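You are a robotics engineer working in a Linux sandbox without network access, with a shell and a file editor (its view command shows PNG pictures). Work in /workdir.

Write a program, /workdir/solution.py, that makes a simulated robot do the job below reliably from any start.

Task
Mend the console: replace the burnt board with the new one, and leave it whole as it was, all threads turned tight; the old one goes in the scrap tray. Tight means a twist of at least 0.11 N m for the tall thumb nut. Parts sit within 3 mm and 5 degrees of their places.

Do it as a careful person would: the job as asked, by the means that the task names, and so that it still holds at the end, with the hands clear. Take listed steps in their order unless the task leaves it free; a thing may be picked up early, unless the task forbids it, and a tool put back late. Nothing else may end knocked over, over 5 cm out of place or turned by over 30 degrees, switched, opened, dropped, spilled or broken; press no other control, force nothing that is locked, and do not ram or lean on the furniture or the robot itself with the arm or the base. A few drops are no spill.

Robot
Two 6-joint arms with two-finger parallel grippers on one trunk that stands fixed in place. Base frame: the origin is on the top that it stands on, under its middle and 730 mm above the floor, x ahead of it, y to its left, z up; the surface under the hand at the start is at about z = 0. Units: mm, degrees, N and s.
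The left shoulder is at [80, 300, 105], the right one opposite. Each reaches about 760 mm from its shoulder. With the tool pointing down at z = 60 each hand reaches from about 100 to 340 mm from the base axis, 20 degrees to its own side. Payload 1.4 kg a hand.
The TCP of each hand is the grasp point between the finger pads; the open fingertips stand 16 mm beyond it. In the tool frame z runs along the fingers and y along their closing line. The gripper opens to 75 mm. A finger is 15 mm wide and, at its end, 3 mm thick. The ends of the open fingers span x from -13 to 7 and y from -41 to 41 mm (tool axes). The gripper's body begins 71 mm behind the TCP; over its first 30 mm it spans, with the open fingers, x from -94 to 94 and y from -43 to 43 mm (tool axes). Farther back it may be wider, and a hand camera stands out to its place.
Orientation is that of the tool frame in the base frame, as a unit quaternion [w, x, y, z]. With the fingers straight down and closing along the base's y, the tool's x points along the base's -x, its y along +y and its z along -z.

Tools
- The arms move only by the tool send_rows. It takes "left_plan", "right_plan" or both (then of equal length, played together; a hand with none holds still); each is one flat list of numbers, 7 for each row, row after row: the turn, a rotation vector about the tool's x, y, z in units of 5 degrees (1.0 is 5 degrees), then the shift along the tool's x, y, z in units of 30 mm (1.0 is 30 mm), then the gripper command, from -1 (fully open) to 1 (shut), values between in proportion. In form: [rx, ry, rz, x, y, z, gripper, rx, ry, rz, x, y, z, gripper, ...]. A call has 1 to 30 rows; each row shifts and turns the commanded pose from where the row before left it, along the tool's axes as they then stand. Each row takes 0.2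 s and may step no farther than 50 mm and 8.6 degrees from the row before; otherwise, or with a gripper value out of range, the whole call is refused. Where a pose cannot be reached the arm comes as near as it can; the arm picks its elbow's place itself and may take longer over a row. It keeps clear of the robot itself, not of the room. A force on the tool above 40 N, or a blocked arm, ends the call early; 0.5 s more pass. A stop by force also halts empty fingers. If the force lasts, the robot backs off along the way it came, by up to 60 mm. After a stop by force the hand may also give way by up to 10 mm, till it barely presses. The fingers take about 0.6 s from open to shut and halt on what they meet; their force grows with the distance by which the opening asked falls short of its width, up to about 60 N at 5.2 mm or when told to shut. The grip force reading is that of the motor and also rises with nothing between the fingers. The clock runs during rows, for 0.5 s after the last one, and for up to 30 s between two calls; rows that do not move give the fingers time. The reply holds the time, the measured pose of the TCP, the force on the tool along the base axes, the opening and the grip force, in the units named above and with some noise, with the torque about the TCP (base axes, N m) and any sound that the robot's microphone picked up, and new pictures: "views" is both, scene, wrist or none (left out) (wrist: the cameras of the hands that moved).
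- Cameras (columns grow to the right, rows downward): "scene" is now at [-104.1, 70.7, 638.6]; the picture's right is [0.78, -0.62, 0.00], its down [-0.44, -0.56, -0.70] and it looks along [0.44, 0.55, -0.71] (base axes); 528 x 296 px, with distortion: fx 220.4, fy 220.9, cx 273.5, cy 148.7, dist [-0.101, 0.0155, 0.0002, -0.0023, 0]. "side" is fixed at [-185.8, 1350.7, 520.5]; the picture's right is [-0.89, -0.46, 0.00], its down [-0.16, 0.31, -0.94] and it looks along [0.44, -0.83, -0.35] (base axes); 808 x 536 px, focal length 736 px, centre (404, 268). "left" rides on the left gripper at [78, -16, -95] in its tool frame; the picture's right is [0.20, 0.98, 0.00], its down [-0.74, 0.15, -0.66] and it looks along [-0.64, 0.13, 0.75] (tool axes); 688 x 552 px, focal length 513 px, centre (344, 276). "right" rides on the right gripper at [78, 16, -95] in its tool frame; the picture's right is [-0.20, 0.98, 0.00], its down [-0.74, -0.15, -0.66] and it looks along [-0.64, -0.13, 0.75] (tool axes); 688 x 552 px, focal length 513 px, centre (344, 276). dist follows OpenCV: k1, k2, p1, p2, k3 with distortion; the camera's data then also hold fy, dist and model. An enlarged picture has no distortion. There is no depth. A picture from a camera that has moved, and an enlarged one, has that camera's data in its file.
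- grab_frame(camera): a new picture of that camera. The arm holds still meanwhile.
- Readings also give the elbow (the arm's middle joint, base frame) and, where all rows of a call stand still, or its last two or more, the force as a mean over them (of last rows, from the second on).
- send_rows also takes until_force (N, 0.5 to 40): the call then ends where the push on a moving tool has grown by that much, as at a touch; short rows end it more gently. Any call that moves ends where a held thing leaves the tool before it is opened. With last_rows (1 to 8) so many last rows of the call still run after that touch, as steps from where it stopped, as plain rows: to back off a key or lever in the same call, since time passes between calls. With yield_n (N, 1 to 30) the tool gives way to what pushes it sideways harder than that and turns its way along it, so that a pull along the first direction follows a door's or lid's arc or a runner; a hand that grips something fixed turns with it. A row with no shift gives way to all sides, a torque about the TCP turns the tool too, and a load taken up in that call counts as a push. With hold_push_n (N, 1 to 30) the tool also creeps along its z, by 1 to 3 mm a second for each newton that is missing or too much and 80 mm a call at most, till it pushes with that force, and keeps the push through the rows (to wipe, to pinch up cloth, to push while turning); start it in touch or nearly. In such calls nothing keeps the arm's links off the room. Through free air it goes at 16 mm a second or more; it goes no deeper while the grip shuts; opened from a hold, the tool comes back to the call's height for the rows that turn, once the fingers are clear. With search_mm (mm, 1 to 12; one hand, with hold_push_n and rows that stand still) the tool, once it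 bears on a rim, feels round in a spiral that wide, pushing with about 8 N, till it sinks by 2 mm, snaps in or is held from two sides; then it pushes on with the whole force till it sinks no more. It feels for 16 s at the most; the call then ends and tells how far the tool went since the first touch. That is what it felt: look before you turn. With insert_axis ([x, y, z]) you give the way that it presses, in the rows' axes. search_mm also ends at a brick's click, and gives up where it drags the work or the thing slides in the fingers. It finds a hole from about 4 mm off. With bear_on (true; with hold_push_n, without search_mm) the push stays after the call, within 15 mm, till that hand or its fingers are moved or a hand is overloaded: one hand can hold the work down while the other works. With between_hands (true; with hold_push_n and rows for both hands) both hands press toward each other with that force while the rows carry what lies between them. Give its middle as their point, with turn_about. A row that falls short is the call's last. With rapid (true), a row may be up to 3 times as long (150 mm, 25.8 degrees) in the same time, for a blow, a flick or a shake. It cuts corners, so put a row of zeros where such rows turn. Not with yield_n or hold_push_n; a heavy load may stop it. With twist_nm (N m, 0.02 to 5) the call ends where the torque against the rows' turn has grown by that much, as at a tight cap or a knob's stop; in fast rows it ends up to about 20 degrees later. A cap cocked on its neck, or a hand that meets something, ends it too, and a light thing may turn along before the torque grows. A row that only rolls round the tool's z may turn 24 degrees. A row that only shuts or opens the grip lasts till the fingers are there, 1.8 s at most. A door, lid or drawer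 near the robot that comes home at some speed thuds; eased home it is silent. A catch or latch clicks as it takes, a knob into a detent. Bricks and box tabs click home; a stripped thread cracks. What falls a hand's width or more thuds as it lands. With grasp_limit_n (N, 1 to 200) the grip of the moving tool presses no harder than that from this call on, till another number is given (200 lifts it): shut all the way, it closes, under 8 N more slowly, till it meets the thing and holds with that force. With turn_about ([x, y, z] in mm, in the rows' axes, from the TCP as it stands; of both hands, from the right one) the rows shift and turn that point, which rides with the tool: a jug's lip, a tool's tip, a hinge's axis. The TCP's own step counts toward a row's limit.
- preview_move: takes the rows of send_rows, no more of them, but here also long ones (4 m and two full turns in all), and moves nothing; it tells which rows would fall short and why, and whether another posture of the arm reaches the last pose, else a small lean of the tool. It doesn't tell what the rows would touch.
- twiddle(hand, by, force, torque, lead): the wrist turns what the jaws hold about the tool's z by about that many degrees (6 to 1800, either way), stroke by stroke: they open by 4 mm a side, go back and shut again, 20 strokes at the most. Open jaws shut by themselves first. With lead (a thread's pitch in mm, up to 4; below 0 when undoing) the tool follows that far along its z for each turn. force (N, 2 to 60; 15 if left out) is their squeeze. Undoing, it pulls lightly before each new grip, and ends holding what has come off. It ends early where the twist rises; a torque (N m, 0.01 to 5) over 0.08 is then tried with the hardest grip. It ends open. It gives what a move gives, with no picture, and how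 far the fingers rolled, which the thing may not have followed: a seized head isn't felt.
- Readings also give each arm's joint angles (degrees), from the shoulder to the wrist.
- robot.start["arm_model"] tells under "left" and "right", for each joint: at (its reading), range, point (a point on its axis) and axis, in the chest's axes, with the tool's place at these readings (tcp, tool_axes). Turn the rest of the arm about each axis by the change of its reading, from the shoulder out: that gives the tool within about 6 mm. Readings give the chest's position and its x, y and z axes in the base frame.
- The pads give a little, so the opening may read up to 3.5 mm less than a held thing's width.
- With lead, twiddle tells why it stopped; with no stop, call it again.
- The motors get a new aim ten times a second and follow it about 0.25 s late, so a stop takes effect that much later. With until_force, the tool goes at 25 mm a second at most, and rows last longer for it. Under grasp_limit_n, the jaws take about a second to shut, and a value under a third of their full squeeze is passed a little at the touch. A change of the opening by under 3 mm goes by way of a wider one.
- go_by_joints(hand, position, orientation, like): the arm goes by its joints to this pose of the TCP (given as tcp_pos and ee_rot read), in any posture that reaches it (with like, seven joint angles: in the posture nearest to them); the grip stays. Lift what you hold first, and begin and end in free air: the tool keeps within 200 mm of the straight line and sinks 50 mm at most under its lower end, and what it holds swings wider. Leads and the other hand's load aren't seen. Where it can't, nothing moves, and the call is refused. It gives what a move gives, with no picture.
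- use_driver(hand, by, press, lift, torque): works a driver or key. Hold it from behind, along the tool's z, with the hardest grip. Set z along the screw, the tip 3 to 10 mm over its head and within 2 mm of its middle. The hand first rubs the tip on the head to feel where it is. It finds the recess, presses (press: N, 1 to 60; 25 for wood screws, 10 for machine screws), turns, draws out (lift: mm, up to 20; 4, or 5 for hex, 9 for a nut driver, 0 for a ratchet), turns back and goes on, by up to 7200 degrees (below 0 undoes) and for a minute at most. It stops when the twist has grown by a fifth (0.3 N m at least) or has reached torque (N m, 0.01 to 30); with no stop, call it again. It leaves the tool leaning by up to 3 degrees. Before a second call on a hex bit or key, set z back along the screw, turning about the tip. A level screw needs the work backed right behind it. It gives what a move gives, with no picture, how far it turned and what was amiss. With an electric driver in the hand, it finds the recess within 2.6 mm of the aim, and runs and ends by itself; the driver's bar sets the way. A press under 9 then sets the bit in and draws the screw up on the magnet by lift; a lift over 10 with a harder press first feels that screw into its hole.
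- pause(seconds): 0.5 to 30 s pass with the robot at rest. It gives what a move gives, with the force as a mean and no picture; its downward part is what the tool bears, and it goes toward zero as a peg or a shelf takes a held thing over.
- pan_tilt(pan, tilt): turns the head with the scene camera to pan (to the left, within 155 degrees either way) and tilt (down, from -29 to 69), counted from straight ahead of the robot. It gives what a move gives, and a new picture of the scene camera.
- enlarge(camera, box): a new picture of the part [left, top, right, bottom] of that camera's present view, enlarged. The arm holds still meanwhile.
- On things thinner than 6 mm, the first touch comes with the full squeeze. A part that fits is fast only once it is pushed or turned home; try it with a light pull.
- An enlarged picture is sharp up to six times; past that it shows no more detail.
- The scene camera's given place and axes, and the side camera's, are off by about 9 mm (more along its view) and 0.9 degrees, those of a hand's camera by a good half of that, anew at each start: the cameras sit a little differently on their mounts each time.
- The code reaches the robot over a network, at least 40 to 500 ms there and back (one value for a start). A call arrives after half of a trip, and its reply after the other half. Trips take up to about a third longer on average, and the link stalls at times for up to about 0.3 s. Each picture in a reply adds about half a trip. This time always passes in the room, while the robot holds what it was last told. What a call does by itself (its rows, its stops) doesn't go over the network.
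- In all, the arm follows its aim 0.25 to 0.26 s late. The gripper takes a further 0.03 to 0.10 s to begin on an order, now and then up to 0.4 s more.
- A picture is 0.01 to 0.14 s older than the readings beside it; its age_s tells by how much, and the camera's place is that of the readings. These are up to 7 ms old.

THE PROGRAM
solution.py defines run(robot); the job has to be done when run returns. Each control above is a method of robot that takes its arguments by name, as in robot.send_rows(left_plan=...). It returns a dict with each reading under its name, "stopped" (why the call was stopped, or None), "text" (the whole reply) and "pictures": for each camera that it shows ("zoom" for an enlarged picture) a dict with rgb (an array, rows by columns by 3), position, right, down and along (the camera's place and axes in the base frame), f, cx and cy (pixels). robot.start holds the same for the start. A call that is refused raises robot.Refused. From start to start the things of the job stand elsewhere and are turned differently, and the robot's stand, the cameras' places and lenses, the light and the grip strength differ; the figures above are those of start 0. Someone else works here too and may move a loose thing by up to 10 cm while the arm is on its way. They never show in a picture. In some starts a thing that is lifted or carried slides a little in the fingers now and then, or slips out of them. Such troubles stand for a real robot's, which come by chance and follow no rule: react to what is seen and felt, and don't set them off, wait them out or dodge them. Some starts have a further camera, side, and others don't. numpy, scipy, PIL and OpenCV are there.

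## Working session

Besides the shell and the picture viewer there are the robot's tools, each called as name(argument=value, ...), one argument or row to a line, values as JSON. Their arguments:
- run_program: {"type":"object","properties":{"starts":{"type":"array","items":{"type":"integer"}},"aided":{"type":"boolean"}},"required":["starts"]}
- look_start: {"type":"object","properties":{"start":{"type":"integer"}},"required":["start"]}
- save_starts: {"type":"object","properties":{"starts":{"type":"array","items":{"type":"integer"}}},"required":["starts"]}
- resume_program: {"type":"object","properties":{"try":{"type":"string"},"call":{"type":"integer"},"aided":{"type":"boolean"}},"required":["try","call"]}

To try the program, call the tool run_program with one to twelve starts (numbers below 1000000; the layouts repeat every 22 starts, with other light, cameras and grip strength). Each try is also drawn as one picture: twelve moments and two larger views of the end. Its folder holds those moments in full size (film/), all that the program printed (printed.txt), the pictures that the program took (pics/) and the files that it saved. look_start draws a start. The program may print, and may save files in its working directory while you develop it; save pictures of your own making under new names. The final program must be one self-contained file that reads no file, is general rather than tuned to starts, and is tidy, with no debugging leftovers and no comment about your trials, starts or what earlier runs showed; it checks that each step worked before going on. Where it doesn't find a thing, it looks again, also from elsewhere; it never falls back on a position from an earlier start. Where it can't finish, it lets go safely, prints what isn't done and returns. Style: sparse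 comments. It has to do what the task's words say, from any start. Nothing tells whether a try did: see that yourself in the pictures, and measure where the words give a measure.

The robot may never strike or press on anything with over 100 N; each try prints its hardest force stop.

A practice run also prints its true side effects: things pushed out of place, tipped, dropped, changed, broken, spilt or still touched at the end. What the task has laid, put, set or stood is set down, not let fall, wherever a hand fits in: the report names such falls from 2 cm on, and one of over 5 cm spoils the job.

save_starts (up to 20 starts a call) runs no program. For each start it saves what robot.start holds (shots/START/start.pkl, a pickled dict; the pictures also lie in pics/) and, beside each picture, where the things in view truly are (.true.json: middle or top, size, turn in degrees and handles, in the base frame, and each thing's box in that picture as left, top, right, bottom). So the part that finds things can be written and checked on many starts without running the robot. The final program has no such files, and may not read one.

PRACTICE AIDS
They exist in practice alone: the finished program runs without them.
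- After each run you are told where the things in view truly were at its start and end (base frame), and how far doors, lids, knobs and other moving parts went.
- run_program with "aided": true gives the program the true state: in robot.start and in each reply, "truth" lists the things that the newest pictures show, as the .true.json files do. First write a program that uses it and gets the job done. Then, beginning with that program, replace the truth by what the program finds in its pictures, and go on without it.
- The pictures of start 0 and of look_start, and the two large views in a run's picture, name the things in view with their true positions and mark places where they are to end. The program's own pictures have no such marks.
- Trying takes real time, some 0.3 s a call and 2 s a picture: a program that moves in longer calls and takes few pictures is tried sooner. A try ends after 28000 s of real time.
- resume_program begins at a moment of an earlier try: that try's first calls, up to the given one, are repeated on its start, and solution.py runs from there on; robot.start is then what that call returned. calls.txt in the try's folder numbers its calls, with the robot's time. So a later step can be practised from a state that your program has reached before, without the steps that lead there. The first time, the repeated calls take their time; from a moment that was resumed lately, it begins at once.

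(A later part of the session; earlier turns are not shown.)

```bash
cd /workdir; cat src/30_models.py src/40_arm.py
```

```text
# What the things look like, each in its own frame with z = 0 at its foot

@lru_cache(64)
def finger_shape(gap):
    sections = [(16, -5.3, 0, 2.8), (-10.3, -26.8, 0.45, 7.4), (-46, -61, 3.25, 22.3),
                (-53, -67, 3.3, 25), (-70, -70, 3.3, 27)]
    solids = []
    for side in (-1, 1):
        rings = [ring(back, 7, side * (gap / 2 + inner), side * (gap / 2 + outer), z) for z, back, inner, outer in sections]
        solids += [Solid(rings[k + 1], rings[k], 'dark', edged=k < 2) for k in range(4)]
    return Shape(solids)


def base_shape():
    floor = 8.3
    rims = [ring(-95 + d, 95 - d, -68 + d, 68 - d, z, 11.2 - d) for z in (floor, 24) for d in (0, 3.1)]
    solids = [box(-95, 95, -68, 68, 0, floor - 0.15, 'dark', 11.2), box(-93, 93, -66, 66, 1, floor, 'green', 11, edged=False)]
    for k in range(len(rims[0])):
        low, high = (np.array([out[k - 1], out[k], ins[k], ins[k - 1]]) for out, ins in (rims[:2], rims[2:]))
        solids.append(Solid(low, high, 'dark'))
    for s in (-1, 1):
        solids += [box(s * 50, s * 76, t * 62.5, t * 64.8, floor, 28.8, 'dark') for t in (-1, 1)]
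        solids += [box(s * 89.4, s * 91.8, -6, 6, floor, 28.8, 'dark'),
                   box(-38, 38, 24 + s * 7.5, 24 + s * 10.7, floor, 22.1, 'dark'),
                   box(s * 38.3, s * 41.6, 18, 30, floor, 22.1, 'dark')]
    solids += [box(-38.5, 38.5, 16.5, 31.5, floor, 12.2, 'dark', edged=False), box(-31, 31, 23, 25, 12.2, 12.22, 'amber'),
               box(-46, -27.7, -46.1, -40.7, floor, 13.9, 'cream', edged=False), disc(-18, -28, 2.1, 14, 22, 'grey', edged=False)]
    solids += [disc(x, y, 4, 13.98, 14, 'amber') for x, y in ((-18, -28), (-62, -14), (-62, -42))]
    chips = [(-69, -54.8, 39.6, 48.6), (54.9, 66.1, 44.1, 51.9), (22, 39, -31, -13),
             (55.9, 69.1, -16.5, -7.4), (55.9, 69.1, -38.6, -29.5), (21.8, 31.1, -51.5, -44.5)]
    return Shape(solids + [box(*chip, floor, floor + 0.02, 'dark') for chip in chips])


def shell_shape():
    return Shape([box(-95, 95, -68, 68, 0, 20, 'cream', 11.5), box(-50.3, 50.3, 7.9, 40.1, 20, 33.8, 'dark'),
                  disc(62.3, -38.3, 9.2, 20, 20.02, 'orange')])


def cartridge_shape():
    def on_front(outline, depth, colour):
        flat = outline[:, [0, 2, 1]]
        return Solid(flat - [0, 7, 0], flat - [0, 7 + depth, 0], colour)
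    return Shape([box(-38, 38, -7, 7, 0, 78, 'red', 1.4), on_front(ring(-31.9, 31.9, 47.4, 74.8, 0), 0.03, 'navy'),
                  on_front(circle(-20.5, 61.3, 8.6, 0), 0.06, 'yellow')], period=180)


def board_shape(burnt):
    solids = [box(-30, 30, -20, 20, 1.58, 1.6, 'amber', 2.2),
              box(-26, -6, -14, 6, 1.6, 15.5, 'brown' if burnt else 'yellow', 1.2),
              box(-26.2, -5.8, -7, -1, 1.6, 15.6, 'dark'),
              box(-29.95, 29.95, -19.95, 19.95, 0, 1.58, 'dark', 2.2, edged=False),
              box(-29.85, 29.85, -19.85, 19.85, 0, -0.02, 'amber', 2.2)]
    for side in (-1, 1):
        sound = side > 0 or not burnt
        solids += [disc(2, 11 * side, 4.2, 1.6, 12.1, 'blue' if sound else 'dark', sound),
                   disc(2, 11 * side, 3.35, 12.1, 12.12, 'grey', sound),
                   box(14.8, 21.2, 14 * side - 1.9, 14 * side + 1.9, 1.6, 1.64, 'dark', edged=sound)]
    if burnt:
        solids.append(disc(8, -7, 12, -0.03, 1.61, 'brown', edged=False))
    return Shape(solids, 1.5)


@lru_cache
def nut_shape(lie='upright'):
    head, stem = (9.5, 5.3) if lie == 'on its side' else (9.15, 6)  # on its side, the shiny flanks mirror the ground
    solids = [disc(0, 0, head + 0.01, 21.98, 22, 'amber'), disc(0, 0, head, 13, 21.98, 'amber', lie != 'upright'),
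              disc(0, 0, stem, 0, 13, 'amber'), disc(0, 0, 2.27, 22, 22.02, 'dark'), disc(0, 0, 2.27, 0, -0.02, 'dark')]
    return Shape(solids, 1, period=360 if lie == 'on its side' else 1)


def tray_shape():
    return Shape([Solid(ring(-63, 63, -47, 47, 0, 11), ring(-65, 65, -50, 50, 22, 12), 'red')], 3, period=180)


# Moving

JOINTS = [0, 1, 3, 4, 5, 6]
FRICTION = np.array([0.3, 1.0, 0.85, 0.7, 0.45, 0.55])
MOUNTS = {'left': [78.1, -16.4, -94.5, -34.31, -28.0, 74.72], 'right': [78.1, 16.4, -94.5, -29.46, -36.24, 96.82]}
UP = np.array([0, 0, 1.0])
GRIPPER_BODY = lattice(np.linspace(-94, 94, 9), [-43, 0, 43], [-71])


class Trouble(Exception):
    pass


def raised(T, height):
    return at(z=height) @ T


class Arm:
    """One soft arm. Its aim runs ahead of each joint by a learnt lead, and its readings are bent to match what it sees."""

    def __init__(self, robot, hand):
        self.robot, self.hand = robot, hand
        model = robot.start['arm_model'][hand]
        chest = np.array(robot.start['chest position'])
        self.zero = np.array(model['at'])[JOINTS]
        self.range = np.array(model['range'])[JOINTS].T
        self.points = np.array(model['point'])[JOINTS] + chest
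        self.axes = np.array(model['axis'])[JOINTS]
        self.axes /= norm(self.axes, axis=1)[:, None]
        self.flange = at(*model['tcp'] + chest)
        self.flange[:3, :3] = Rotation.from_matrix(np.array(model['tool_axes']).T).as_matrix()
        self.leads = np.array([FRICTION, -FRICTION])
        self.bend, self.bend_doubt = np.zeros(3), 3.0
        self.opening, self.squeeze, self.sound = 75.0, 200, ''
        self.held = self.in_hand = self.least_gap = self.mount = None
        self.note(robot.start)
        self.aim = self.q

    def fk(self, q, jacobian=False):
        T, axes, points = np.eye(4), [], []
        turns = Rotation.from_rotvec(self.axes * np.radians(q - self.zero)[:, None]).as_matrix()
        for point, axis, turn in zip(self.points, self.axes, turns):
            axes.append(T[:3, :3] @ axis)
            points.append(apply(T, point))
            step = np.eye(4)
            step[:3, :3], step[:3, 3] = turn, point - turn @ point
            T = T @ step
        T = T @ self.flange
        if jacobian:
            return T, np.c_[np.radians(np.cross(axes, T[:3, 3] - np.array(points))), axes].T
        return T

    def ik(self, T, seed):
        """Joint angles for a reading; out of reach, the tool leans rather than falls short."""
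        low, high = self.range + [[2], [-2]]
        q, weight = np.clip(seed, low, high), np.array([1, 1, 1, 0.3, 0.3, 0.3])
        for _ in range(40):
            now, J = self.fk(q, True)
            J, error = J * weight[:, None], gap_between(now, T) * weight
            free = np.ones(6, bool)
            for _ in range(2):
                step = np.linalg.solve((J * free).T @ (J * free) + 1e-3 * np.eye(6), (J * free).T @ error)
                free &= ~(((q <= low) & (step < 0)) | ((q >= high) & (step > 0)))
            q = np.clip(q + step * min(1, 15 / max(abs(step).max(), 1e-9)), low, high)
            if abs(step).max() < 0.003:
                break
        return q

    def polar(self, T):
        x, y = T[:2, 3] - self.points[0, :2]
        return np.hypot(x, y), np.degrees(np.arctan2(y, x))

    def around(self, radius, bearing, z, roll=0):
        return at(*self.points[0, :2], z, bearing) @ at(radius, yaw=roll) @ DOWN

    def bent(self, T, sign=1):
        turn = twist(np.r_[0, 0, 0, sign * apply(at(yaw=self.polar(T)[1]), self.bend)])
        return at(*T[:3, 3]) @ turn @ at(*-T[:3, 3]) @ T

    def level_by(self, pose):
        """Takes the tilt out of the readings that makes this level thing look askew."""
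        error = np.degrees(np.cross(pose[:3, 2], UP))
        self.bend = self.bend + apply(at(yaw=-self.polar(self.reading)[1]), error)

    @property
    def tool(self):
        return self.bent(self.reading)

    def roll(self, T):
        return wrap(yaw_of(T @ DOWN) - self.polar(T)[1])

    def posture(self, T):
        return self.ik(self.bent(T, -1), np.array([-self.polar(T)[1], 15, 95, 65, 90, self.roll(T)]))

    def reaches(self, T, lift=25):
        radius, bearing = self.polar(T)
        if not 125 < radius < 500 or abs(bearing) > 110 or abs(self.roll(T)) > 112:
            return False
        if norm(gap_between(self.bent(self.fk(self.posture(raised(T, lift)))), raised(T, lift))) > 1:
            return False
        if radius > 175 + 4 * tilt_of(T @ DOWN):
            return True
        way = np.linspace(self.aim, self.posture(T), 10)
        return 'body' not in self.robot.preview_move(**self.plan(map(self.row, way, way[1:])))['text']

    def note(self, reply):
        w, x, y, z = reply[self.hand + '_ee_rot']
        self.reading = at(*reply[self.hand + '_tcp_pos'])
        self.reading[:3, :3] = Rotation.from_quat([x, y, z, w]).as_matrix()
        q = np.array(reply[self.hand + '_joint angles'])[JOINTS]
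        now, J = self.fk(q, True)
        self.q = q + np.linalg.solve(J.T @ J + 0.3 * np.eye(6), J.T @ gap_between(now, self.reading))
        self.gap = reply[self.hand + '_finger_gap']
        self.force = np.array(reply.get(self.hand + '_mean force', reply[self.hand + '_ft_force']))
        self.torque = reply[self.hand + '_moment'][2]
        self.sound = reply.get('heard') or self.sound

    def reset(self, q):
        """Puts the robot's aim where this program takes it to be."""
        T = self.fk(q)
        x, y, z, w = Rotation.from_matrix(T[:3, :3]).as_quat().tolist()
        self.note(self.robot.go_by_joints(hand=self.hand, position=T[:3, 3].tolist(), orientation=[w, x, y, z],
                                          like=np.insert(q, 2, 0).tolist()))
        self.aim = q

    def calibrate(self):
        """Finds out from the sight of the fingers how the hand's camera is mounted."""
        nominal, best = inv(twist(np.array(MOUNTS[self.hand]))), 0.5
        for radius in (300, 250, 200):
            self.reset(self.posture(self.around(radius, self.polar(self.reading)[1], 150)))
            pose, share = locate_fingers(View(self.picture()), finger_shape(self.gap), nominal)
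            if share > best:
                best, self.mount = share, inv(pose)
            if best > 0.85:
                break
        if self.mount is None:
            raise Trouble(f'the {self.hand} camera does not show the fingers')

    def picture(self):
        return self.robot.grab_frame(camera=self.hand)['pictures'][self.hand]

    def look(self):
        view = View(self.picture(), self.tool @ self.mount)
        view.hide(finger_shape(self.gap), inv(self.mount))
        view.hidden[-40:] = True
        return view

    def outline(self):
        """Points on the hand and its load, in the tool's frame."""
        points = [finger_shape(max(self.gap, self.opening)).corners, GRIPPER_BODY]
        if self.held:
            points.append(apply(self.in_hand, self.held.bulk))
        return np.concatenate(points)

    def row(self, start, end):
        step = untwist(inv(self.fk(start)) @ self.fk(end))
        return np.r_[step[3:] / 5, step[:3] / 30, 1 - self.opening / 37.5]

    def plan(self, rows):
        return {self.hand + '_plan': np.ravel(list(rows)).tolist()}

    def play(self, aims, rapid=False, **options):
        """Sends joint aims as rows; tells whether a stop on torque ended them."""
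        aims, stopped = list(np.clip(aims, self.range[0] + 0.3, self.range[1] - 0.3)), None
        while aims and not stopped:
            rows = []
            while aims and len(rows) < 30:
                aim = aims.pop(0)
                while norm(self.row(self.aim, aim)[:6].reshape(2, 3), axis=1).max() > (4.8 if rapid else 1.6):
                    aims.insert(0, aim)
                    aim = (self.aim + aim) / 2
                rows.append(self.row(self.aim, aim))
                self.aim = aim
            reply = self.robot.send_rows(**self.plan(rows), views='none', rapid=rapid, **options)
            self.note(reply)
            stopped = reply['stopped']
            if stopped or 'out of reach' in reply['text']:
                self.resume()
        if self.held and self.gap < self.least_gap:
            thing, self.held = self.held, None
            thing.pose, thing.seated, thing.lost = self.tool @ self.in_hand, False, True
            raise Trouble(f'the {thing.name} has slipped from the fingers')
        if stopped and 'torque' not in stopped:
            raise Trouble(stopped)
        return bool(stopped)

    def resume(self):
        for rise in (0, 10, 30):
            with suppress(self.robot.Refused):
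                return self.reset(self.ik(raised(self.reading, rise), self.q) + self.leads.mean(0))
        self.aim = self.q

    def follow(self, path, learn=0.7, rest=0, **options):
        """Runs through joint angles, leading each joint by its friction."""
        there, way, aims = self.q, np.zeros(6), []
        aim = np.clip(self.aim, self.q + self.leads[1], self.q + self.leads[0])
        for q in path:
            up, down = q > there + 0.06, q < there - 0.06
            aim = np.select([up, down], q + self.leads, aim)
            there, way = np.where(up | down, q, there), np.select([up, down], [1, -1], way)
            aims.append(aim)
        if len(aims) == 1:
            aims.insert(0, (self.aim + aim) / 2)
        stopped = self.play(aims + [aim] * rest, **options)
        self.lesson = np.clip(there - self.q, -0.8, 0.8) * np.where([way > 0, way < 0], 1, 0.4 * abs(way))
        self.learn(learn)
        return stopped

    def learn(self, share):
        leads = self.leads + share * self.lesson
        self.leads = np.clip(leads.mean(0), -1, 1) + np.clip((leads[0] - leads[1]) / 2, 0.5 * FRICTION, 1.4 * FRICTION) * [[1], [-1]]

    def line(self, poses, step=30, turn=6.5):
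        """Joint angles through the poses: straight over short ways, else swinging round the shoulder at an even height."""
        path, start = [], self.q
        for end in map(self.posture, poses):
            A, B = self.fk(start), self.fk(end)
            shift, swing = B[:3, 3] - A[:3, 3], end - start
            turning = max(norm(gap_between(A, B)[3:]), abs(swing[5] - swing[0]))
            count = int(max(norm(shift) / step, turning / turn)) + 1
            axes = slice(0, 3) if norm(shift[:2]) < 60 else slice(2, 3)
            for share in np.arange(1, count + 1) / count:
                T = self.fk(start + share * swing)
                T[axes, 3] = (A[:3, 3] + share * shift)[axes]
                path.append(self.ik(T, start + share * swing))
            start = end
        return path

    def go(self, *poses, step=30, **options):
        self.follow(self.line(poses, step), **options)

    def settle(self, T, within=1.0, tries=4):
        goal = self.posture(T)
        for _ in range(tries):
            error = gap_between(self.reading, self.fk(goal))
            if norm(error[:2]) < within and abs(error[2]) < 2 * within and norm(error[3:]) < within:
                return
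            self.follow([goal])

    def grip(self, opening, squeeze=None):
        options = {}
        if squeeze and squeeze != self.squeeze:
            self.squeeze = options['grasp_limit_n'] = squeeze
        self.opening = min(opening, 75)
        self.play([self.aim] * 2, **options)

    def relax(self):
        self.play([self.q + self.leads.mean(0)] * 2)

    def push(self, depth, step=3):
        """Aims below (above, if negative) where the tool is, and so presses with about 0.8 N for each mm it is kept from."""
        T = self.tool
        self.follow(self.line([raised(T, -depth)], step), learn=0, rest=3)
        return T[2, 3] - self.tool[2, 3]

    def touch(self, T, beyond=8, step=3):
        """Sinks toward a pose until something bears the tool; tells how far above the pose that is, or None."""
        height = self.tool[2, 3] - T[2, 3]
        while height > -beyond:
            height -= step
            self.follow([self.posture(raised(T, height))], learn=0, rest=2)
            above = self.tool[2, 3] - T[2, 3]
            if above - height > 2.5 and self.force[2] > 2.5:
                return above
            self.learn(0.5 * (self.force[2] < 2))
        return None
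```

```bash
cd /workdir; cat src/50_bench.py
```

```text
# The work place

MAT_TOP = 6.0
CELLS = np.arange(-60, 561, 5.0), np.arange(-340, 801, 5.0)


def on_bench(place):
    return 0 < place[0] < 540 and -300 < place[1] < 740


def sides_of(points):
    return ConvexHull(points[:, :2]).equations


def outside(sides, points):
    """How far points are outside a convex outline, seen from above."""
    return (np.asarray(points)[..., :2] @ sides[:, :2].T + sides[:, 2]).max(-1)


class Thing:
    """waist: where the pads go; width, squeeze: of the grip; seat: its place in the base; entry: how far above that it meets its guides."""
    # The ways in which it may come to lie: tilt, toward where, and how far above the mat
    lies = [(0, 0, 0), (0, 0, 30)] + [(tilt, way, 8) for tilt, step in ((25, 60), (50, 45), (85, 45), (150, 60), (180, 360))
                                      for way in range(0, 360, step)]

    def __init__(self, name, shape, waist=None, width=0, squeeze=200, seat=(), entry=0, seated=False):
        self.name, self.shape, self.waist, self.width, self.squeeze = name, shape, waist, width, squeeze
        self.seat, self.entry, self.seated, self.round = at(*seat), entry, seated, shape.period == 1
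        self.pose = self.spot = None
        self.lost = self.askew = False
        low, high = shape.corners.min(0), shape.corners.max(0)
        self.bulk = lattice(*(np.linspace(a, b, int((b - a) / 25) + 2) for a, b in zip(low, high)))
        self.radius, self.height = norm(shape.corners[:, :2], axis=1).max(), high[2]
        self.slack = 0 if waist is None else self.height - waist[2] + 6  # how far it can slide before it leaves the fingers
        self.berth = max(14, self.slack + 3) + 0.1 * self.radius

    @property
    def flips(self):
        return (0, 180) if not self.round else (0,) if self.seated else range(0, 360, 30)

    @property
    def middle(self):
        return apply(self.pose, self.shape.middle)

    def looks(self, pose):
        return self.shape

    def resting(self, turn):
        """The thing so turned, lying on the origin."""
        return at(*-apply(turn, self.shape.middle)[:2], -apply(turn, self.shape.corners)[:, 2].min()) @ turn

    def grasp(self, flip):
        return at(*self.waist, flip) @ at(z=10) @ DOWN

    def covers(self, points, margin, pose=None):
        return outside(sides_of(apply(self.pose if pose is None else pose, self.bulk)), points) < margin


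class Nut(Thing):
    """The shiny thumb nut, which looks different in each way that it can lie."""
    lies = [(0, 0, 0), (0, 0, 30), (180, 0, 0), (180, 0, 30), (80, 0, 0), (80, 0, 12)]

    def looks(self, pose):
        return nut_shape('upright' if tilt_of(pose) < 30 else 'on its side' if tilt_of(pose) < 150 else 'on its head')


class Bench:
    """Knows where the things are, and finds them again."""

    def __init__(self, robot):
        self.robot, self.head = robot, np.array(robot.start['pictures']['scene']['position'])
        self.left, self.right = Arm(robot, 'left'), Arm(robot, 'right')
        self.base = Thing('console', base_shape(), seated=True)
        self.shell = Thing('top shell', shell_shape(), (0, 24, 28.5), 31.5, 200, (0, 0, 24), 4.8, True)
        self.cartridge = Thing('cartridge', cartridge_shape(), (0, 0, 57), 13.5, 40, (0, 24, 12), 46, True)
        self.nut = Nut('thumb nut', nut_shape(), (0, 0, 15.3), 18.2, 30, (-18, -28, 19.8), 2.8, True)
        self.old = Thing('burnt board', board_shape(True), (-16, -4, 10.5), 19.5, 40, (-38, -28, 14), 8.6, True)
        self.new = Thing('new board', board_shape(False), (-16, -4, 10.5), 19.5, 40, (-38, -28, 14), 8.6)
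        self.tray = Thing('scrap tray', tray_shape())
        self.things = [self.base, self.shell, self.cartridge, self.nut, self.old, self.new, self.tray]
        self.head_error, self.mat, self.random = np.eye(4), None, np.random.default_rng(0)
        self.grounds = {name: np.zeros([len(c) for c in CELLS], bool) for name in ('mat', 'wood')}

    def others(self, thing):
        return [other for other in self.things if other is not thing and other.pose is not None]

    def move(self, thing, pose):
        thing.pose = pose
        for part in self.things:
            if thing.seated and part.seated:
                part.pose = pose @ inv(thing.seat) @ part.seat

    def seat_of(self, thing):
        return self.base.pose @ thing.seat

    def placed(self, view, thing, pose):
        """The thing, and what is joined to it, as seen from a camera."""
        shape, pose = thing.looks(pose), inv(view.pose) @ pose
        inside = (self.nut, self.old, self.new) if self.shell.seated else ()
        mates = [t for t in self.things if thing.seated and t.seated and t is not thing and t not in inside]
        return [(shape, pose)] + [(t.shape, pose @ inv(thing.seat) @ t.seat) for t in mates]

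    def landmark(self, thing):
        if not thing.seated:
            return thing
        return self.shell if self.shell.seated else self.base

    def headroom(self, points, thing, margin):
        """How far each set of points is above the mat and above all things near it but one."""
        floor = np.full(points.shape[:-1], MAT_TOP)
        for other in self.others(thing):
            floor = np.maximum(floor, other.covers(points, margin) * apply(other.pose, other.bulk)[:, 2].max())
        return (points[..., 2] - floor).min(-1)

    def clearance(self, T, thing, width):
        """How far the fingers, opened for this width, are from the mat and from all things but the one they are to hold."""
        fingers = finger_shape(round(width) + 20)
        points = apply(T, np.r_[fingers.points[::4], fingers.corners])
        return min(points[:, 2].min() - MAT_TOP,
                   *((apply(inv(other.pose), points) @ solid.planes[:, :3].T + solid.planes[:, 3]).max(1).min()
                     for other in self.others(thing) if other.covers(T[:3, 3], 80) for solid in other.shape.solids), 20)

    def fits(self, arm, thing, T, lift=25, spare=0):
        """Whether the hand can get to a pose; where it leans, it needs free mat beside it."""
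        tilt, body = tilt_of(T @ DOWN), apply(T, GRIPPER_BODY)
        if tilt > 45 or tilt > 20 and (outside(self.mat, body).max() > 30 - spare or self.headroom(body, thing, 12 + spare) < 9):
            return False
        return arm.reaches(T, lift)

    def travel(self, arm, goal):
        """Swings across to a pose: high if the hand is empty, and with a load no higher than it has to."""
        if norm(gap_between(arm.tool, goal)[[0, 1, 3, 4, 5]]) < 25:
            return arm.go(goal, step=12)
        end, step, outline = arm.posture(goal), 16 if arm.held else 28, arm.outline()
        length = norm(np.diff([arm.fk(q)[:2, 3] for q in np.linspace(arm.q, end, 9)], axis=0), axis=1).sum()
        swing = end - arm.q
        count = int(max(length / step, abs(swing[5] - swing[0]) / 6, norm(gap_between(arm.tool, goal)[3:]) / 8)) + 2
        way = np.array([arm.bent(arm.fk(q)) for q in np.linspace(arm.q, end, count)])
        heights = way[:, 2, 3] - self.headroom(np.array([apply(T, outline) for T in way]), arm.held, 18)
        heights += arm.held.berth if arm.held else 20
        heights[2:-2] = np.maximum(heights[2:-2], 0 if arm.held else 115)
        apart = abs(np.arange(count) - np.arange(count)[:, None])
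        heights = (heights - np.maximum(apart - 1, 0) * step).max(1)
        way[:, 2, 3] = np.max([heights, way[0, 2, 3] - apart[0] * step, way[-1, 2, 3] - apart[-1] * step], 0)
        arm.go(*way, goal, step=1.5 * step)

    def rest(self, arm):
        if arm.mount is not None:
            self.travel(arm, arm.around(280, 60 if arm is self.left else 0, 155))

    def glance(self, x, y, share=0.48):
        """An enlarged view of the scene camera round a point, which also tells where the bench is bare."""
        dx, dy, dz = np.array([x, y, 0]) - self.head
        pan, tilt = np.degrees(np.arctan2(dy, dx)), min(np.degrees(np.arctan2(-dz, np.hypot(dx, dy))), 68)
        whole = self.robot.pan_tilt(pan=float(pan), tilt=float(tilt))['pictures']['scene']
        self.head, size = np.array(whole['position']), np.array(whole['rgb'].shape[1::-1])
        box = np.r_[size * (1 - share) / 2, size * (1 + share) / 2].astype(int).tolist()
        picture = self.robot.enlarge(camera='scene', box=box)['pictures']['zoom']
        view = View(picture, self.head_error @ camera_pose(picture))
        number, shown = view.place(view.project(apply(inv(view.pose), lattice(*CELLS, [3.0]))))
        for name, seen in self.grounds.items():
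            seen |= (shown & (view.blurred(name, 3).ravel()[number] > 0.5)).reshape(seen.shape)
        return view

    def spot_in(self, view, thing):
        """The likeliest pose of a thing in a view of the scene camera, and its score."""
        z, yaw = MAT_TOP + thing.seated * thing.seat[2, 3], 0 if thing.pose is None else yaw_of(thing.pose)
        placed = self.placed(view, thing, at(*view.on_level(view.centre[None], z)[0], yaw))
        for pose, score in locate_colours(view, placed, np.array([8, 8, 0.1, 0.1, 0.1, 8]), min(400, 2.3e5 / view.f)):
            if self.vacant((view.pose @ pose)[:3, 3], thing):
                return level(view.pose @ pose), score
        return None, 0

    def vacant(self, place, thing):
        alike = (self.old, self.new, self.nut) if thing.lost else [other for other in self.things if other.height > 20]
        return on_bench(place) and (thing.seated or not any(other.covers(place, 0) for other in self.others(thing) if other in alike))

    def patches(self, view, thing):
        """Places on the bench that have the colours of a small thing."""
        width = int(thing.radius * view.f / 750)
        strength = sum(view.blurred(NAMES[colour], width) for colour in {s.colour for s in thing.shape.solids[:2]})
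        peaks = np.argwhere((strength > 0.15) & (strength == cv2.dilate(strength, np.ones((4 * width,) * 2))))
        peaks = peaks[np.argsort(-strength[tuple(peaks.T)])]
        return [place for place in view.on_level(peaks[:, ::-1], MAT_TOP + thing.height / 2) if self.vacant(place, thing)][:3]

    def search(self, things, points):
        """Looks from the head, with the left arm swung to one side or another, until each thing is seen well."""
        best = {thing: (None, 0.5) for thing in things}

        def weigh(view, thing):
            best[thing] = max(best[thing], self.spot_in(view, thing), key=lambda found: found[1])

        self.rest(self.right)
        for radius, bearing in ((350, 105), (370, -10), (230, 60), (350, -70)):
            self.travel(self.left, self.left.around(radius, bearing, 135))
            for view in [self.glance(*point) for point in points]:
                for thing in things:
                    if thing.radius > 50:
                        weigh(view, thing)
                        continue
                    for place in self.patches(view, thing):
                        if best[thing][1] < 0.67:
                            weigh(self.glance(*place[:2], 0.17), thing)
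            if all(score > 0.67 for _, score in best.values()):
                break
        for thing, (pose, _) in best.items():
            if pose is None:
                raise Trouble(f'the {thing.name} is nowhere to be seen')
            self.move(thing, pose)

    def fit(self, arm, thing, view, guess, reach, tries=None):
        """A thing's pose in a camera, with the share of its edges that were met; one board doesn't pass for the other."""
        placed, twin = self.placed(view, thing, guess), {self.old: self.new, self.new: self.old}.get(thing)
        if placed[0][0] is nut_shape('on its side'):
            return self.fit_toppled(view, placed, reach)
        tilt = 0.2 if thing is self.nut else 9 if thing.lost else 5 if thing.askew else arm.bend_doubt
        pose, share = locate(view, placed, np.array([8, 8, 4 + 4 * thing.askew, tilt, tilt, max(tilt, 5)]), reach, tries=tries)
        if pose is None or (tilt_of(view.pose @ pose) > 3 + 3 * tilt and not thing.askew):
            return None, 0
        if twin and resemblance(view, [(twin.shape, pose)]) > resemblance(view, [(thing.shape, pose)]):
            return None, 0
        return pose, share

    def fit_toppled(self, view, placed, reach):
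        """On its side the nut has no sharp edges, so it is fitted by colour alone."""
        alike = [other for other in self.others(self.nut) if other in (self.old, self.new, self.cartridge)]
        for pose, score in locate_colours(view, placed, np.array([4, 5, 5, 8, 1.5, 0.1]), reach):
            middle = apply(view.pose @ pose, placed[0][0].middle)
            if score > 0.77 and not any(other.covers(middle, 0) for other in alike):
                return pose, score - 0.2
        return None, 0

    def see(self, arm, thing, view=None, reach=0):
        """Fits a thing in a view of the hand; tells how far it was from where it was expected, or None."""
        view = view or arm.look()
        if arm.held:
            self.see_held(arm, view)
            view.hide(arm.held.shape, inv(arm.mount) @ arm.in_hand)
        if thing is self.tray:
            view.hide(self.cartridge.shape, inv(view.pose) @ self.cartridge.pose, 12)
            pose, share = locate_tray(view, thing.pose), 0
        else:
            pose, share = self.fit(arm, thing, view, thing.pose, reach)
        if pose is None:
            return None
        if share > 0.7 and thing is not self.nut and not thing.askew:
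            arm.level_by(view.pose @ pose)
            arm.bend_doubt = 0.8
        before, middle, pose = thing.pose, thing.middle, arm.tool @ arm.mount @ pose
        self.move(thing, pose if thing.askew else level(pose))
        return norm([*(thing.middle - middle)[:2], gap_between(before, thing.pose)[5] * min(thing.radius / 35, 1)])

    def see_held(self, arm, view):
        """Sees how the held thing sits between the fingers, where it may have slid; tells whether it shows there."""
        thing, best = arm.held, 0
        if thing.askew:
            return False
        grasp = thing.grasp(180 * (arm.in_hand[1, 1] < 0))
        flat = inv(grasp @ twist(untwist(inv(arm.in_hand @ grasp)) * [1, 0, 1, 0, 1, 0]))
        for slide, play in ((0, 3), *((share * thing.slack, 0.45 * thing.slack) for share in (0.4, 0.8, -0.2))):
            guess = inv(arm.mount) @ at(z=slide) @ flat
            pose, share = locate(view, [(thing.shape, guess)], np.array([play, 0.6, play, 1, 2 + 1.4 * play, 1]), least=0.42)
            if pose is not None and share > best:
                arm.in_hand, best = arm.mount @ pose, share + 0.08 * (slide == 0)
            if best > 0.75:
                break
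        return best > 0

    def scan(self, arm, thing):
        """Looks over the whole view for a loose thing, however it lies and whatever it lies on; tells whether it is there."""
        view, best, support = arm.look(), None, 0
        askew, thing.askew = thing.askew, True
        for tilt, way, height in thing.lies:
            guess = at(*thing.middle[:2], MAT_TOP + height, yaw_of(thing.pose)) @ thing.resting(tipped(tilt, way))
            pose, share = self.fit(arm, thing, view, guess, 150, 7)
            if share > 0.57:
                met = (share - 0.4) * len(visible_edges(view, self.placed(view, thing, view.pose @ pose))[0])
                if met > support and not (best is not None and thing is self.nut and tilt % 180):
                    best, support = view.pose @ pose, met
                if share > 0.72 and tilt_of(view.pose @ pose) < 90:
                    break
        thing.askew = askew or (best is not None and tilt_of(best) > 8)
        if best is None:
            return False
        thing.pose = best
        for other in (self.base, self.shell, self.tray):
            if thing.radius < 50 and other.pose is not None and other.covers(thing.middle, 45):
                self.see(arm, self.landmark(other), view)
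        return self.see(arm, thing, view) is not None

    def lookout(self, arm, thing, roll):
        radius, bearing = arm.polar(arm.around(*arm.polar(thing.pose), 0, roll) @ at(30))
        return arm.around(np.clip(radius, 180, 350), np.clip(bearing, -110, 110), 135, roll)

    def hunt(self, arm, thing):
        """Looks for a thing from higher up and from several sides, and then with the head."""
        arm.opening = 0 if arm.held else 75
        for tries in range(3):
            if tries:
                self.search([thing], [thing.pose[:2, 3]])
                if arm is self.right:
                    self.rest(self.left)
            for roll in (0, 80, -80):
                self.travel(arm, self.lookout(arm, thing, roll))
                loose = not thing.seated and thing is not self.tray
                if self.scan(arm, thing) if loose else self.see(arm, thing, reach=150) is not None:
                    return
        raise Trouble(f'the hand does not find the {thing.name}')

    def sighted(self, arm, thing, pose):
        """Goes to a pose; tells whether the thing shows where it was expected, and if not, finds it."""
        mark = self.landmark(thing)
        self.travel(arm, pose)
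        moved = self.see(arm, mark, reach=120)
        if moved is None:
            self.hunt(arm, mark)
        return moved is not None and moved < 12

    def find(self, arm, thing, pose):
        """Brings the hand to pose(), which depends on where the thing is."""
        if not any(self.sighted(arm, thing, pose()) for _ in range(5)):
            raise Trouble(f'the hand does not get near the {thing.name}')

    def misfit(self, arm, thing, sunk=0.0):
        """How far a part is off its seat, measured against the console in one picture; None if it doesn't show there."""
        view, seated, thing.seated = arm.look(), thing.seated, True
        if thing is not self.shell:
            self.see(arm, self.landmark(self.base), view)
            view.pose = arm.tool @ arm.mount
        tilt = 0.3 if thing is self.nut else 3
        seat = raised(self.seat_of(thing), -sunk)
        placed = [(thing.shape, inv(view.pose) @ seat), *self.placed(view, thing, self.seat_of(thing))[1:]]
        pose, _ = locate(view, placed, np.array([3, 3, 3, tilt, tilt, 3]))
        thing.seated = seated
        return None if pose is None else untwist(inv(seat) @ view.pose @ pose)

    def outline_mat(self):
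        _, labels, stats, _ = cv2.connectedComponentsWithStats(cv2.erode(np.uint8(self.grounds['mat']), np.ones((3, 3))))
        if stats[1:, 4].max(initial=0) < 1000:
            raise Trouble('the mat is nowhere to be seen')
        self.mat = sides_of(lattice(*CELLS)[labels.ravel() == 1 + stats[1:, 4].argmax()])

    def free_spot(self, thing, near, suits):
        """A bare place with room round it, for which suits(pose) holds; small things stay on the mat."""
        cells = lattice(*CELLS, [0.0])
        mat = np.uint8(outside(self.mat, cells) < 1).reshape(self.grounds['mat'].shape)
        bare = cv2.morphologyEx(mat | self.grounds['wood'], cv2.MORPH_CLOSE, np.ones((7, 7))) if thing is self.shell else mat.copy()
        for other in self.others(thing):
            for pose in (other.pose, other.spot):
                if pose is not None:
                    margin = 25 if self.cartridge in (thing, other) else 15 if other is self.new else 5
                    bare[other.covers(cells, margin, pose).reshape(bare.shape)] = 0
        room = 5 * distance_transform_edt(np.pad(bare, 1))[1:-1, 1:-1]
        spots, options = cells[(cells % 15 == 0).all(1) & (room.ravel() > 0)], []
        for yaw in yaw_of(near) + np.arange(0, 360, 20):
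            index = ((spots[:, None] + apply(at(yaw=yaw), thing.bulk[thing.bulk[:, 2] < 1]) - cells[0]) / 5).round().astype(int)
            index = tuple(index[..., k].clip(0, room.shape[k] - 1) for k in (0, 1))
            margin = room[index].min(1)
            score = np.minimum(margin, 35) - 0.1 * norm(spots[:, :2] - near[:2, 3], axis=1) - 8 * (mat[index].min(1) == 0)
            score -= 0.03 * abs(wrap(yaw - yaw_of(near)))
            options += [(s, (*p[:2], MAT_TOP, yaw)) for s, p, m in zip(score, spots, margin) if m > 12]
        spots = (at(*spot) for _, spot in sorted(options, reverse=True))
        return next((spot for spot in spots if self.left.polar(spot)[0] > 200 and suits(spot)), None)
```

```bash
cd /workdir; cat src/55_hands.py
```

```text
# Handling

Hold = namedtuple('Hold', 'grasp width proper')


def pinched(points, margin):
    """Those of the points, given in the tool's frame, that lie between the fingers with this margin."""
    x, _, z = points.T
    return points[(z < 16 - margin) & (x < 7 - margin) & (x > margin - 5.3 - 0.82 * (16 - z))]


class Handler(Bench):
    """Picks things up, sets them down and fits them into the console."""

    def flips(self, arm, thing, *poses):
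        """The ways round in which the hand can hold a thing properly at all these poses, the easiest first."""
        options = []
        for flip in thing.flips:
            grasps = [pose @ thing.grasp(flip) for pose in poses]
            room = 5 if thing.seated else min(self.clearance(grasps[0], thing, thing.width), 5)
            if (room > -1.5 or not thing.askew) and all(self.fits(arm, thing, grasp) for grasp in grasps):
                options.append((max(abs(arm.roll(grasp)) for grasp in grasps) - 50 * room, flip))
        return [flip for _, flip in sorted(options)]

    def pinch(self, arm, thing):
        """A hold on a thing that lies anyhow; where it can, the hand leans toward the thing's top, which helps to right it."""
        shape, options = thing.shape, []
        for anchor in apply(thing.pose, self.random.uniform(shape.corners.min(0), shape.corners.max(0), (8000, 3))):
            lean = self.random.choice([-37, -30, -22, 0, 0, 22, 30, 37])
            grasp = inv(thing.pose) @ at(*anchor, self.random.uniform(0, 360)) @ tipped(lean) @ at(z=10) @ DOWN
            points = apply(inv(grasp), shape.wire)
            sure, maybe = pinched(points, 3), pinched(points, -2.5)
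            width = np.ptp(sure[:, 1]) if len(sure) else 0
            if 9 < width < 63 and np.ptp(maybe[:, 1]) < width + 2.5:
                low, high = (sure[side * sure[:, 1] > (side * sure[:, 1]).max() - 0.5] for side in (-1, 1))
                skew = norm(low[:, None, ::2] - high[:, ::2], axis=2).min() / width
                grasp = grasp @ at(y=(low[0, 1] + high[0, 1]) / 2)
                cost = 80 * skew + 6 * (np.ptp(maybe[:, 1]) - width) + 0.6 * norm(apply(grasp, [0, 0, 10]) - shape.middle)
                cost += 0.25 * abs(lean) + (thing is not self.old) * max(tilt_of(grasp @ DOWN) - 42, 0)
                options.append((cost, Hold(grasp, width, False)))
        options = sorted(options, key=lambda option: option[0])[:400]
        options.sort(key=lambda option: option[0] + 8 * max(2.5 - self.clearance(thing.pose @ option[1].grasp, thing, option[1].width), 0))
        return next((hold for _, hold in options if self.fits(arm, thing, thing.pose @ hold.grasp)), None)

    def choose(self, arm, thing, *later, anyhow=False):
        flips = self.flips(arm, thing, thing.pose, *later)
        if flips:
            return Hold(thing.grasp(flips[0]), thing.width, True)
        return self.pinch(arm, thing) if anyhow and thing.askew else None

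    def clasp(self, arm, thing, hold):
        """Shuts the fingers, which centres the thing between them; tells whether they hold it."""
        off = twist(untwist(inv(thing.pose @ hold.grasp) @ arm.tool) * [1, 0, 1, 0, 1, 0])
        arm.grip(0, thing.squeeze)
        if abs(arm.gap - hold.width) < (3 if hold.proper else 5):
            arm.held, arm.least_gap, thing.askew = thing, hold.width - 5 if hold.proper else 5, not hold.proper
            arm.in_hand = inv((thing.grasp(0) if thing.round and hold.proper else hold.grasp) @ off)
        else:
            arm.grip(hold.width + 20)
            arm.go(raised(arm.tool, 30), step=8)
        return arm.held is thing

    def take(self, arm, thing, hold):
        """One try at closing the fingers on a thing; it ends early if the thing isn't where it was expected."""
        def grasp(height=0):
            return raised(thing.pose @ hold.grasp, height)

        arm.opening = 75 if thing.height > 30 or hold.width > 30 else 50
        if not self.sighted(arm, thing, grasp(42)):
            return False
        arm.opening = min(hold.width + 20, 75)
        arm.go(grasp(16), step=8)
        arm.settle(grasp(16), 1.5)
        moved = self.see(arm, self.landmark(thing))
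        if moved is None or moved > 6:
            arm.go(raised(arm.tool, 26))
            return False
        arm.go(grasp(), step=4)
        arm.settle(grasp(), 1.2, 3)
        return self.clasp(arm, thing, hold)

    def grab(self, thing, *later, anyhow=False):
        """Takes a thing in the left hand so that it can go to the later poses; if need be it is first righted or brought nearer."""
        for _ in range(12):
            hold = self.choose(self.left, thing, *later, anyhow=anyhow)
            if not hold:
                self.bring(thing)
            elif self.take(self.left, thing, hold):
                return
        raise Trouble(f'the fingers do not get hold of the {thing.name}')

    def bring(self, thing):
        for arm in (self.left, self.right):
            hold = None if thing.seated else self.choose(arm, thing, anyhow=True)
            if hold:
                break
        else:
            raise Trouble(f'the {thing.name} is out of reach')
        if arm is self.right:
            self.rest(self.left)
        if arm.mount is None:
            arm.calibrate()
        if self.take(arm, thing, hold):
            self.lift(arm)
            self.put_aside(arm)
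        if arm is self.right:
            self.rest(arm)

    def lift(self, arm):
        """Draws the held thing straight up, pulling harder step by step if it sticks."""
        thing, start = arm.held, arm.tool
        for pull in (8, 16, 24, 32, 42):
            arm.go(raised(start, pull), step=4, learn=0)
            if arm.tool[2, 3] - start[2, 3] > 5:
                break
        else:
            raise Trouble(f'the {thing.name} does not come loose')
        height = max(12 + thing.seated * thing.entry, arm.tool[2, 3] - start[2, 3])
        thing.seated = False
        arm.go(raised(start, height), step=5)

    def release(self, arm):
        thing = arm.held
        pose = arm.tool @ arm.in_hand
        thing.pose = self.seat_of(thing) if thing.seated else pose if thing.askew else level(pose)
        arm.relax()
        arm.held = None
        arm.grip(arm.gap + 17)
        arm.go(raised(arm.tool, 34), step=8)

    def set_down(self, arm, pose):
        """Lowers the held thing until it is borne, and lets go; tells whether the place was clear for that."""
        thing = arm.held
        self.travel(arm, raised(pose @ inv(arm.in_hand), thing.berth))
        doubt = 10 if self.see_held(arm, arm.look()) else max(thing.slack, 10)
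        goal = pose @ inv(arm.in_hand)
        if tilt_of(goal @ DOWN) > 15 and not self.fits(arm, thing, goal):
            return False
        arm.go(raised(goal, doubt + 1), step=5)
        above = arm.touch(goal, 18)
        if above is None or above > doubt:
            arm.go(raised(goal, 30 + doubt), step=8)
            return False
        self.release(arm)
        toppling, thing.askew = thing.askew, thing is self.shell
        if toppling or self.see(arm, thing) is None:
            thing.lost = True
            self.recover(arm, thing)
        return True

    def righted(self, arm, lean):
        """The held thing lying on the origin, as upright as it gets with the hand leaning by this much."""
        hand = inv(arm.in_hand) @ DOWN
        return arm.held.resting(tipped(-max(tilt_of(hand) - lean, 0), leaning_of(hand)))

    def suits(self, arm, pose):
        """Whether the held thing can be laid there, and taken up again by the left hand."""
        thing, spare = arm.held, 15
        if not self.fits(arm, thing, pose @ inv(arm.in_hand), 45, spare):
            return False
        if tilt_of(pose) > 12:
            again = at(*apply(pose, thing.shape.middle), leaning_of(pose)) @ tipped(33)
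            return any(self.fits(self.left, thing, again @ at(z=10, yaw=flip) @ DOWN, spare=spare) for flip in (0, 180))
        seats = [] if thing is self.nut else [self.seat_of(thing)]
        farther = at(yaw=self.left.polar(pose)[1])[:3, 0] * (35 if arm is self.right else 0)
        return all(self.flips(self.left, thing, at(*farther) @ level(pose) @ at(yaw=turn), *seats) for turn in (-12, 12))

    def clear_place(self, arm):
        for lean in (42, 32, 18):
            lie = self.righted(arm, lean)
            spot = self.free_spot(arm.held, arm.tool @ arm.in_hand @ inv(lie), lambda spot: self.suits(arm, spot @ lie))
            if spot is not None:
                return spot @ lie
        raise Trouble(f'there is no room for the {arm.held.name}')

    def put_aside(self, arm):
        thing = arm.held
        for _ in range(3):
            pose = self.clear_place(arm)
            if self.set_down(arm, pose):
                thing.spot = None
                return
            blocked = Thing('obstacle', thing.shape)
            blocked.pose = pose
            self.things.append(blocked)
        raise Trouble(f'there is no clear place for the {thing.name}')

    def recover(self, arm, thing):
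        """Finds a thing that has fallen, on its seat or anywhere round about."""
        fell = thing.pose
        arm.go(raised(arm.tool, 25), step=8)
        arm.grip(60)
        if norm((fell - self.seat_of(thing))[:2, 3]) < 12 and tilt_of(fell) < 20:
            self.travel(arm, raised(self.seat_of(thing) @ inv(arm.in_hand), 45))
            off = self.misfit(arm, thing)
            if off is not None and (abs(off) < [3, 3, 6, 4, 4, 5]).all():
                thing.pose, thing.seated, thing.lost = self.seat_of(thing), True, False
                return
        thing.pose, thing.askew = at(*thing.middle[:2], MAT_TOP, yaw_of(fell)), True
        self.hunt(arm, thing)
        thing.lost = False

    def regroup(self):
        """After trouble: sets down what the hands hold and finds what has fallen."""
        for arm in (self.right, self.left):
            if arm.held and arm.held.seated:
                self.release(arm)
            elif arm.held:
                self.put_aside(arm)
            for thing in self.things:
                if thing.lost and (arm is self.left or self.left.polar(thing.pose)[0] > 430) and arm.mount is not None:
                    self.recover(arm, thing)
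        self.rest(self.right)

    def above_seat(self, height, x=0.0, y=0.0):
        """The tool's pose that brings the held thing's foot there, even where the tool has to lean."""
        arm = self.left
        foot = self.seat_of(arm.held) @ at(x, y, height)
        reached = arm.bent(arm.fk(arm.posture(foot @ inv(arm.in_hand)))) @ arm.in_hand
        return at(*(foot - reached)[:3, 3]) @ foot @ inv(arm.in_hand)

    def feel_in(self, home):
        """Lines the held thing up above its seat and feels it in; home() takes it the rest of the way and tells whether it went."""
        arm, thing = self.left, self.left.held
        entry = thing.entry

        def off():
            return untwist(inv(self.seat_of(thing)) @ arm.tool @ arm.in_hand)

        for height in (14, 8, 4, 3, 3, 3, 3):
            arm.go(self.above_seat(entry + height), step=4 if height < 10 else 10)
            if thing is self.shell:
                self.see_held(arm, arm.look())
            else:
                self.see(arm, self.landmark(self.base))
            if height < 5 and norm(off()[:2]) < 0.7 + 0.006 * thing.radius and abs(off()[5]) < 1:
                break
        arm.go(self.above_seat(entry - 4), step=2, learn=0, rest=2)
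        for quarter in range(10):
            if off()[2] < entry - 1.5:
                break
            ways, radius = np.radians(90 * quarter + np.array([30, 60, 90])), 1.2 + 0.3 * quarter
            arm.go(*[self.above_seat(entry - 4, radius * np.cos(way), radius * np.sin(way)) for way in ways], step=2, learn=0)
        if (off()[2] < entry - 1.5 or thing in (self.shell, self.nut)) and home():
            return True
        arm.go(raised(arm.tool, entry + 5 - off()[2]), step=4, learn=0)
        return False

    def insert(self, home):
        thing = self.left.held
        for _ in range(6):
            self.find(self.left, self.landmark(self.base), lambda: self.above_seat(thing.entry + max(20, thing.slack)))
            if tilt_of(self.above_seat(0) @ DOWN) > 15:
                raise Trouble(f'the {thing.name} has swung round in the fingers')
            if self.feel_in(home):
                return
        raise Trouble(f'the {thing.name} does not go into its place')
```

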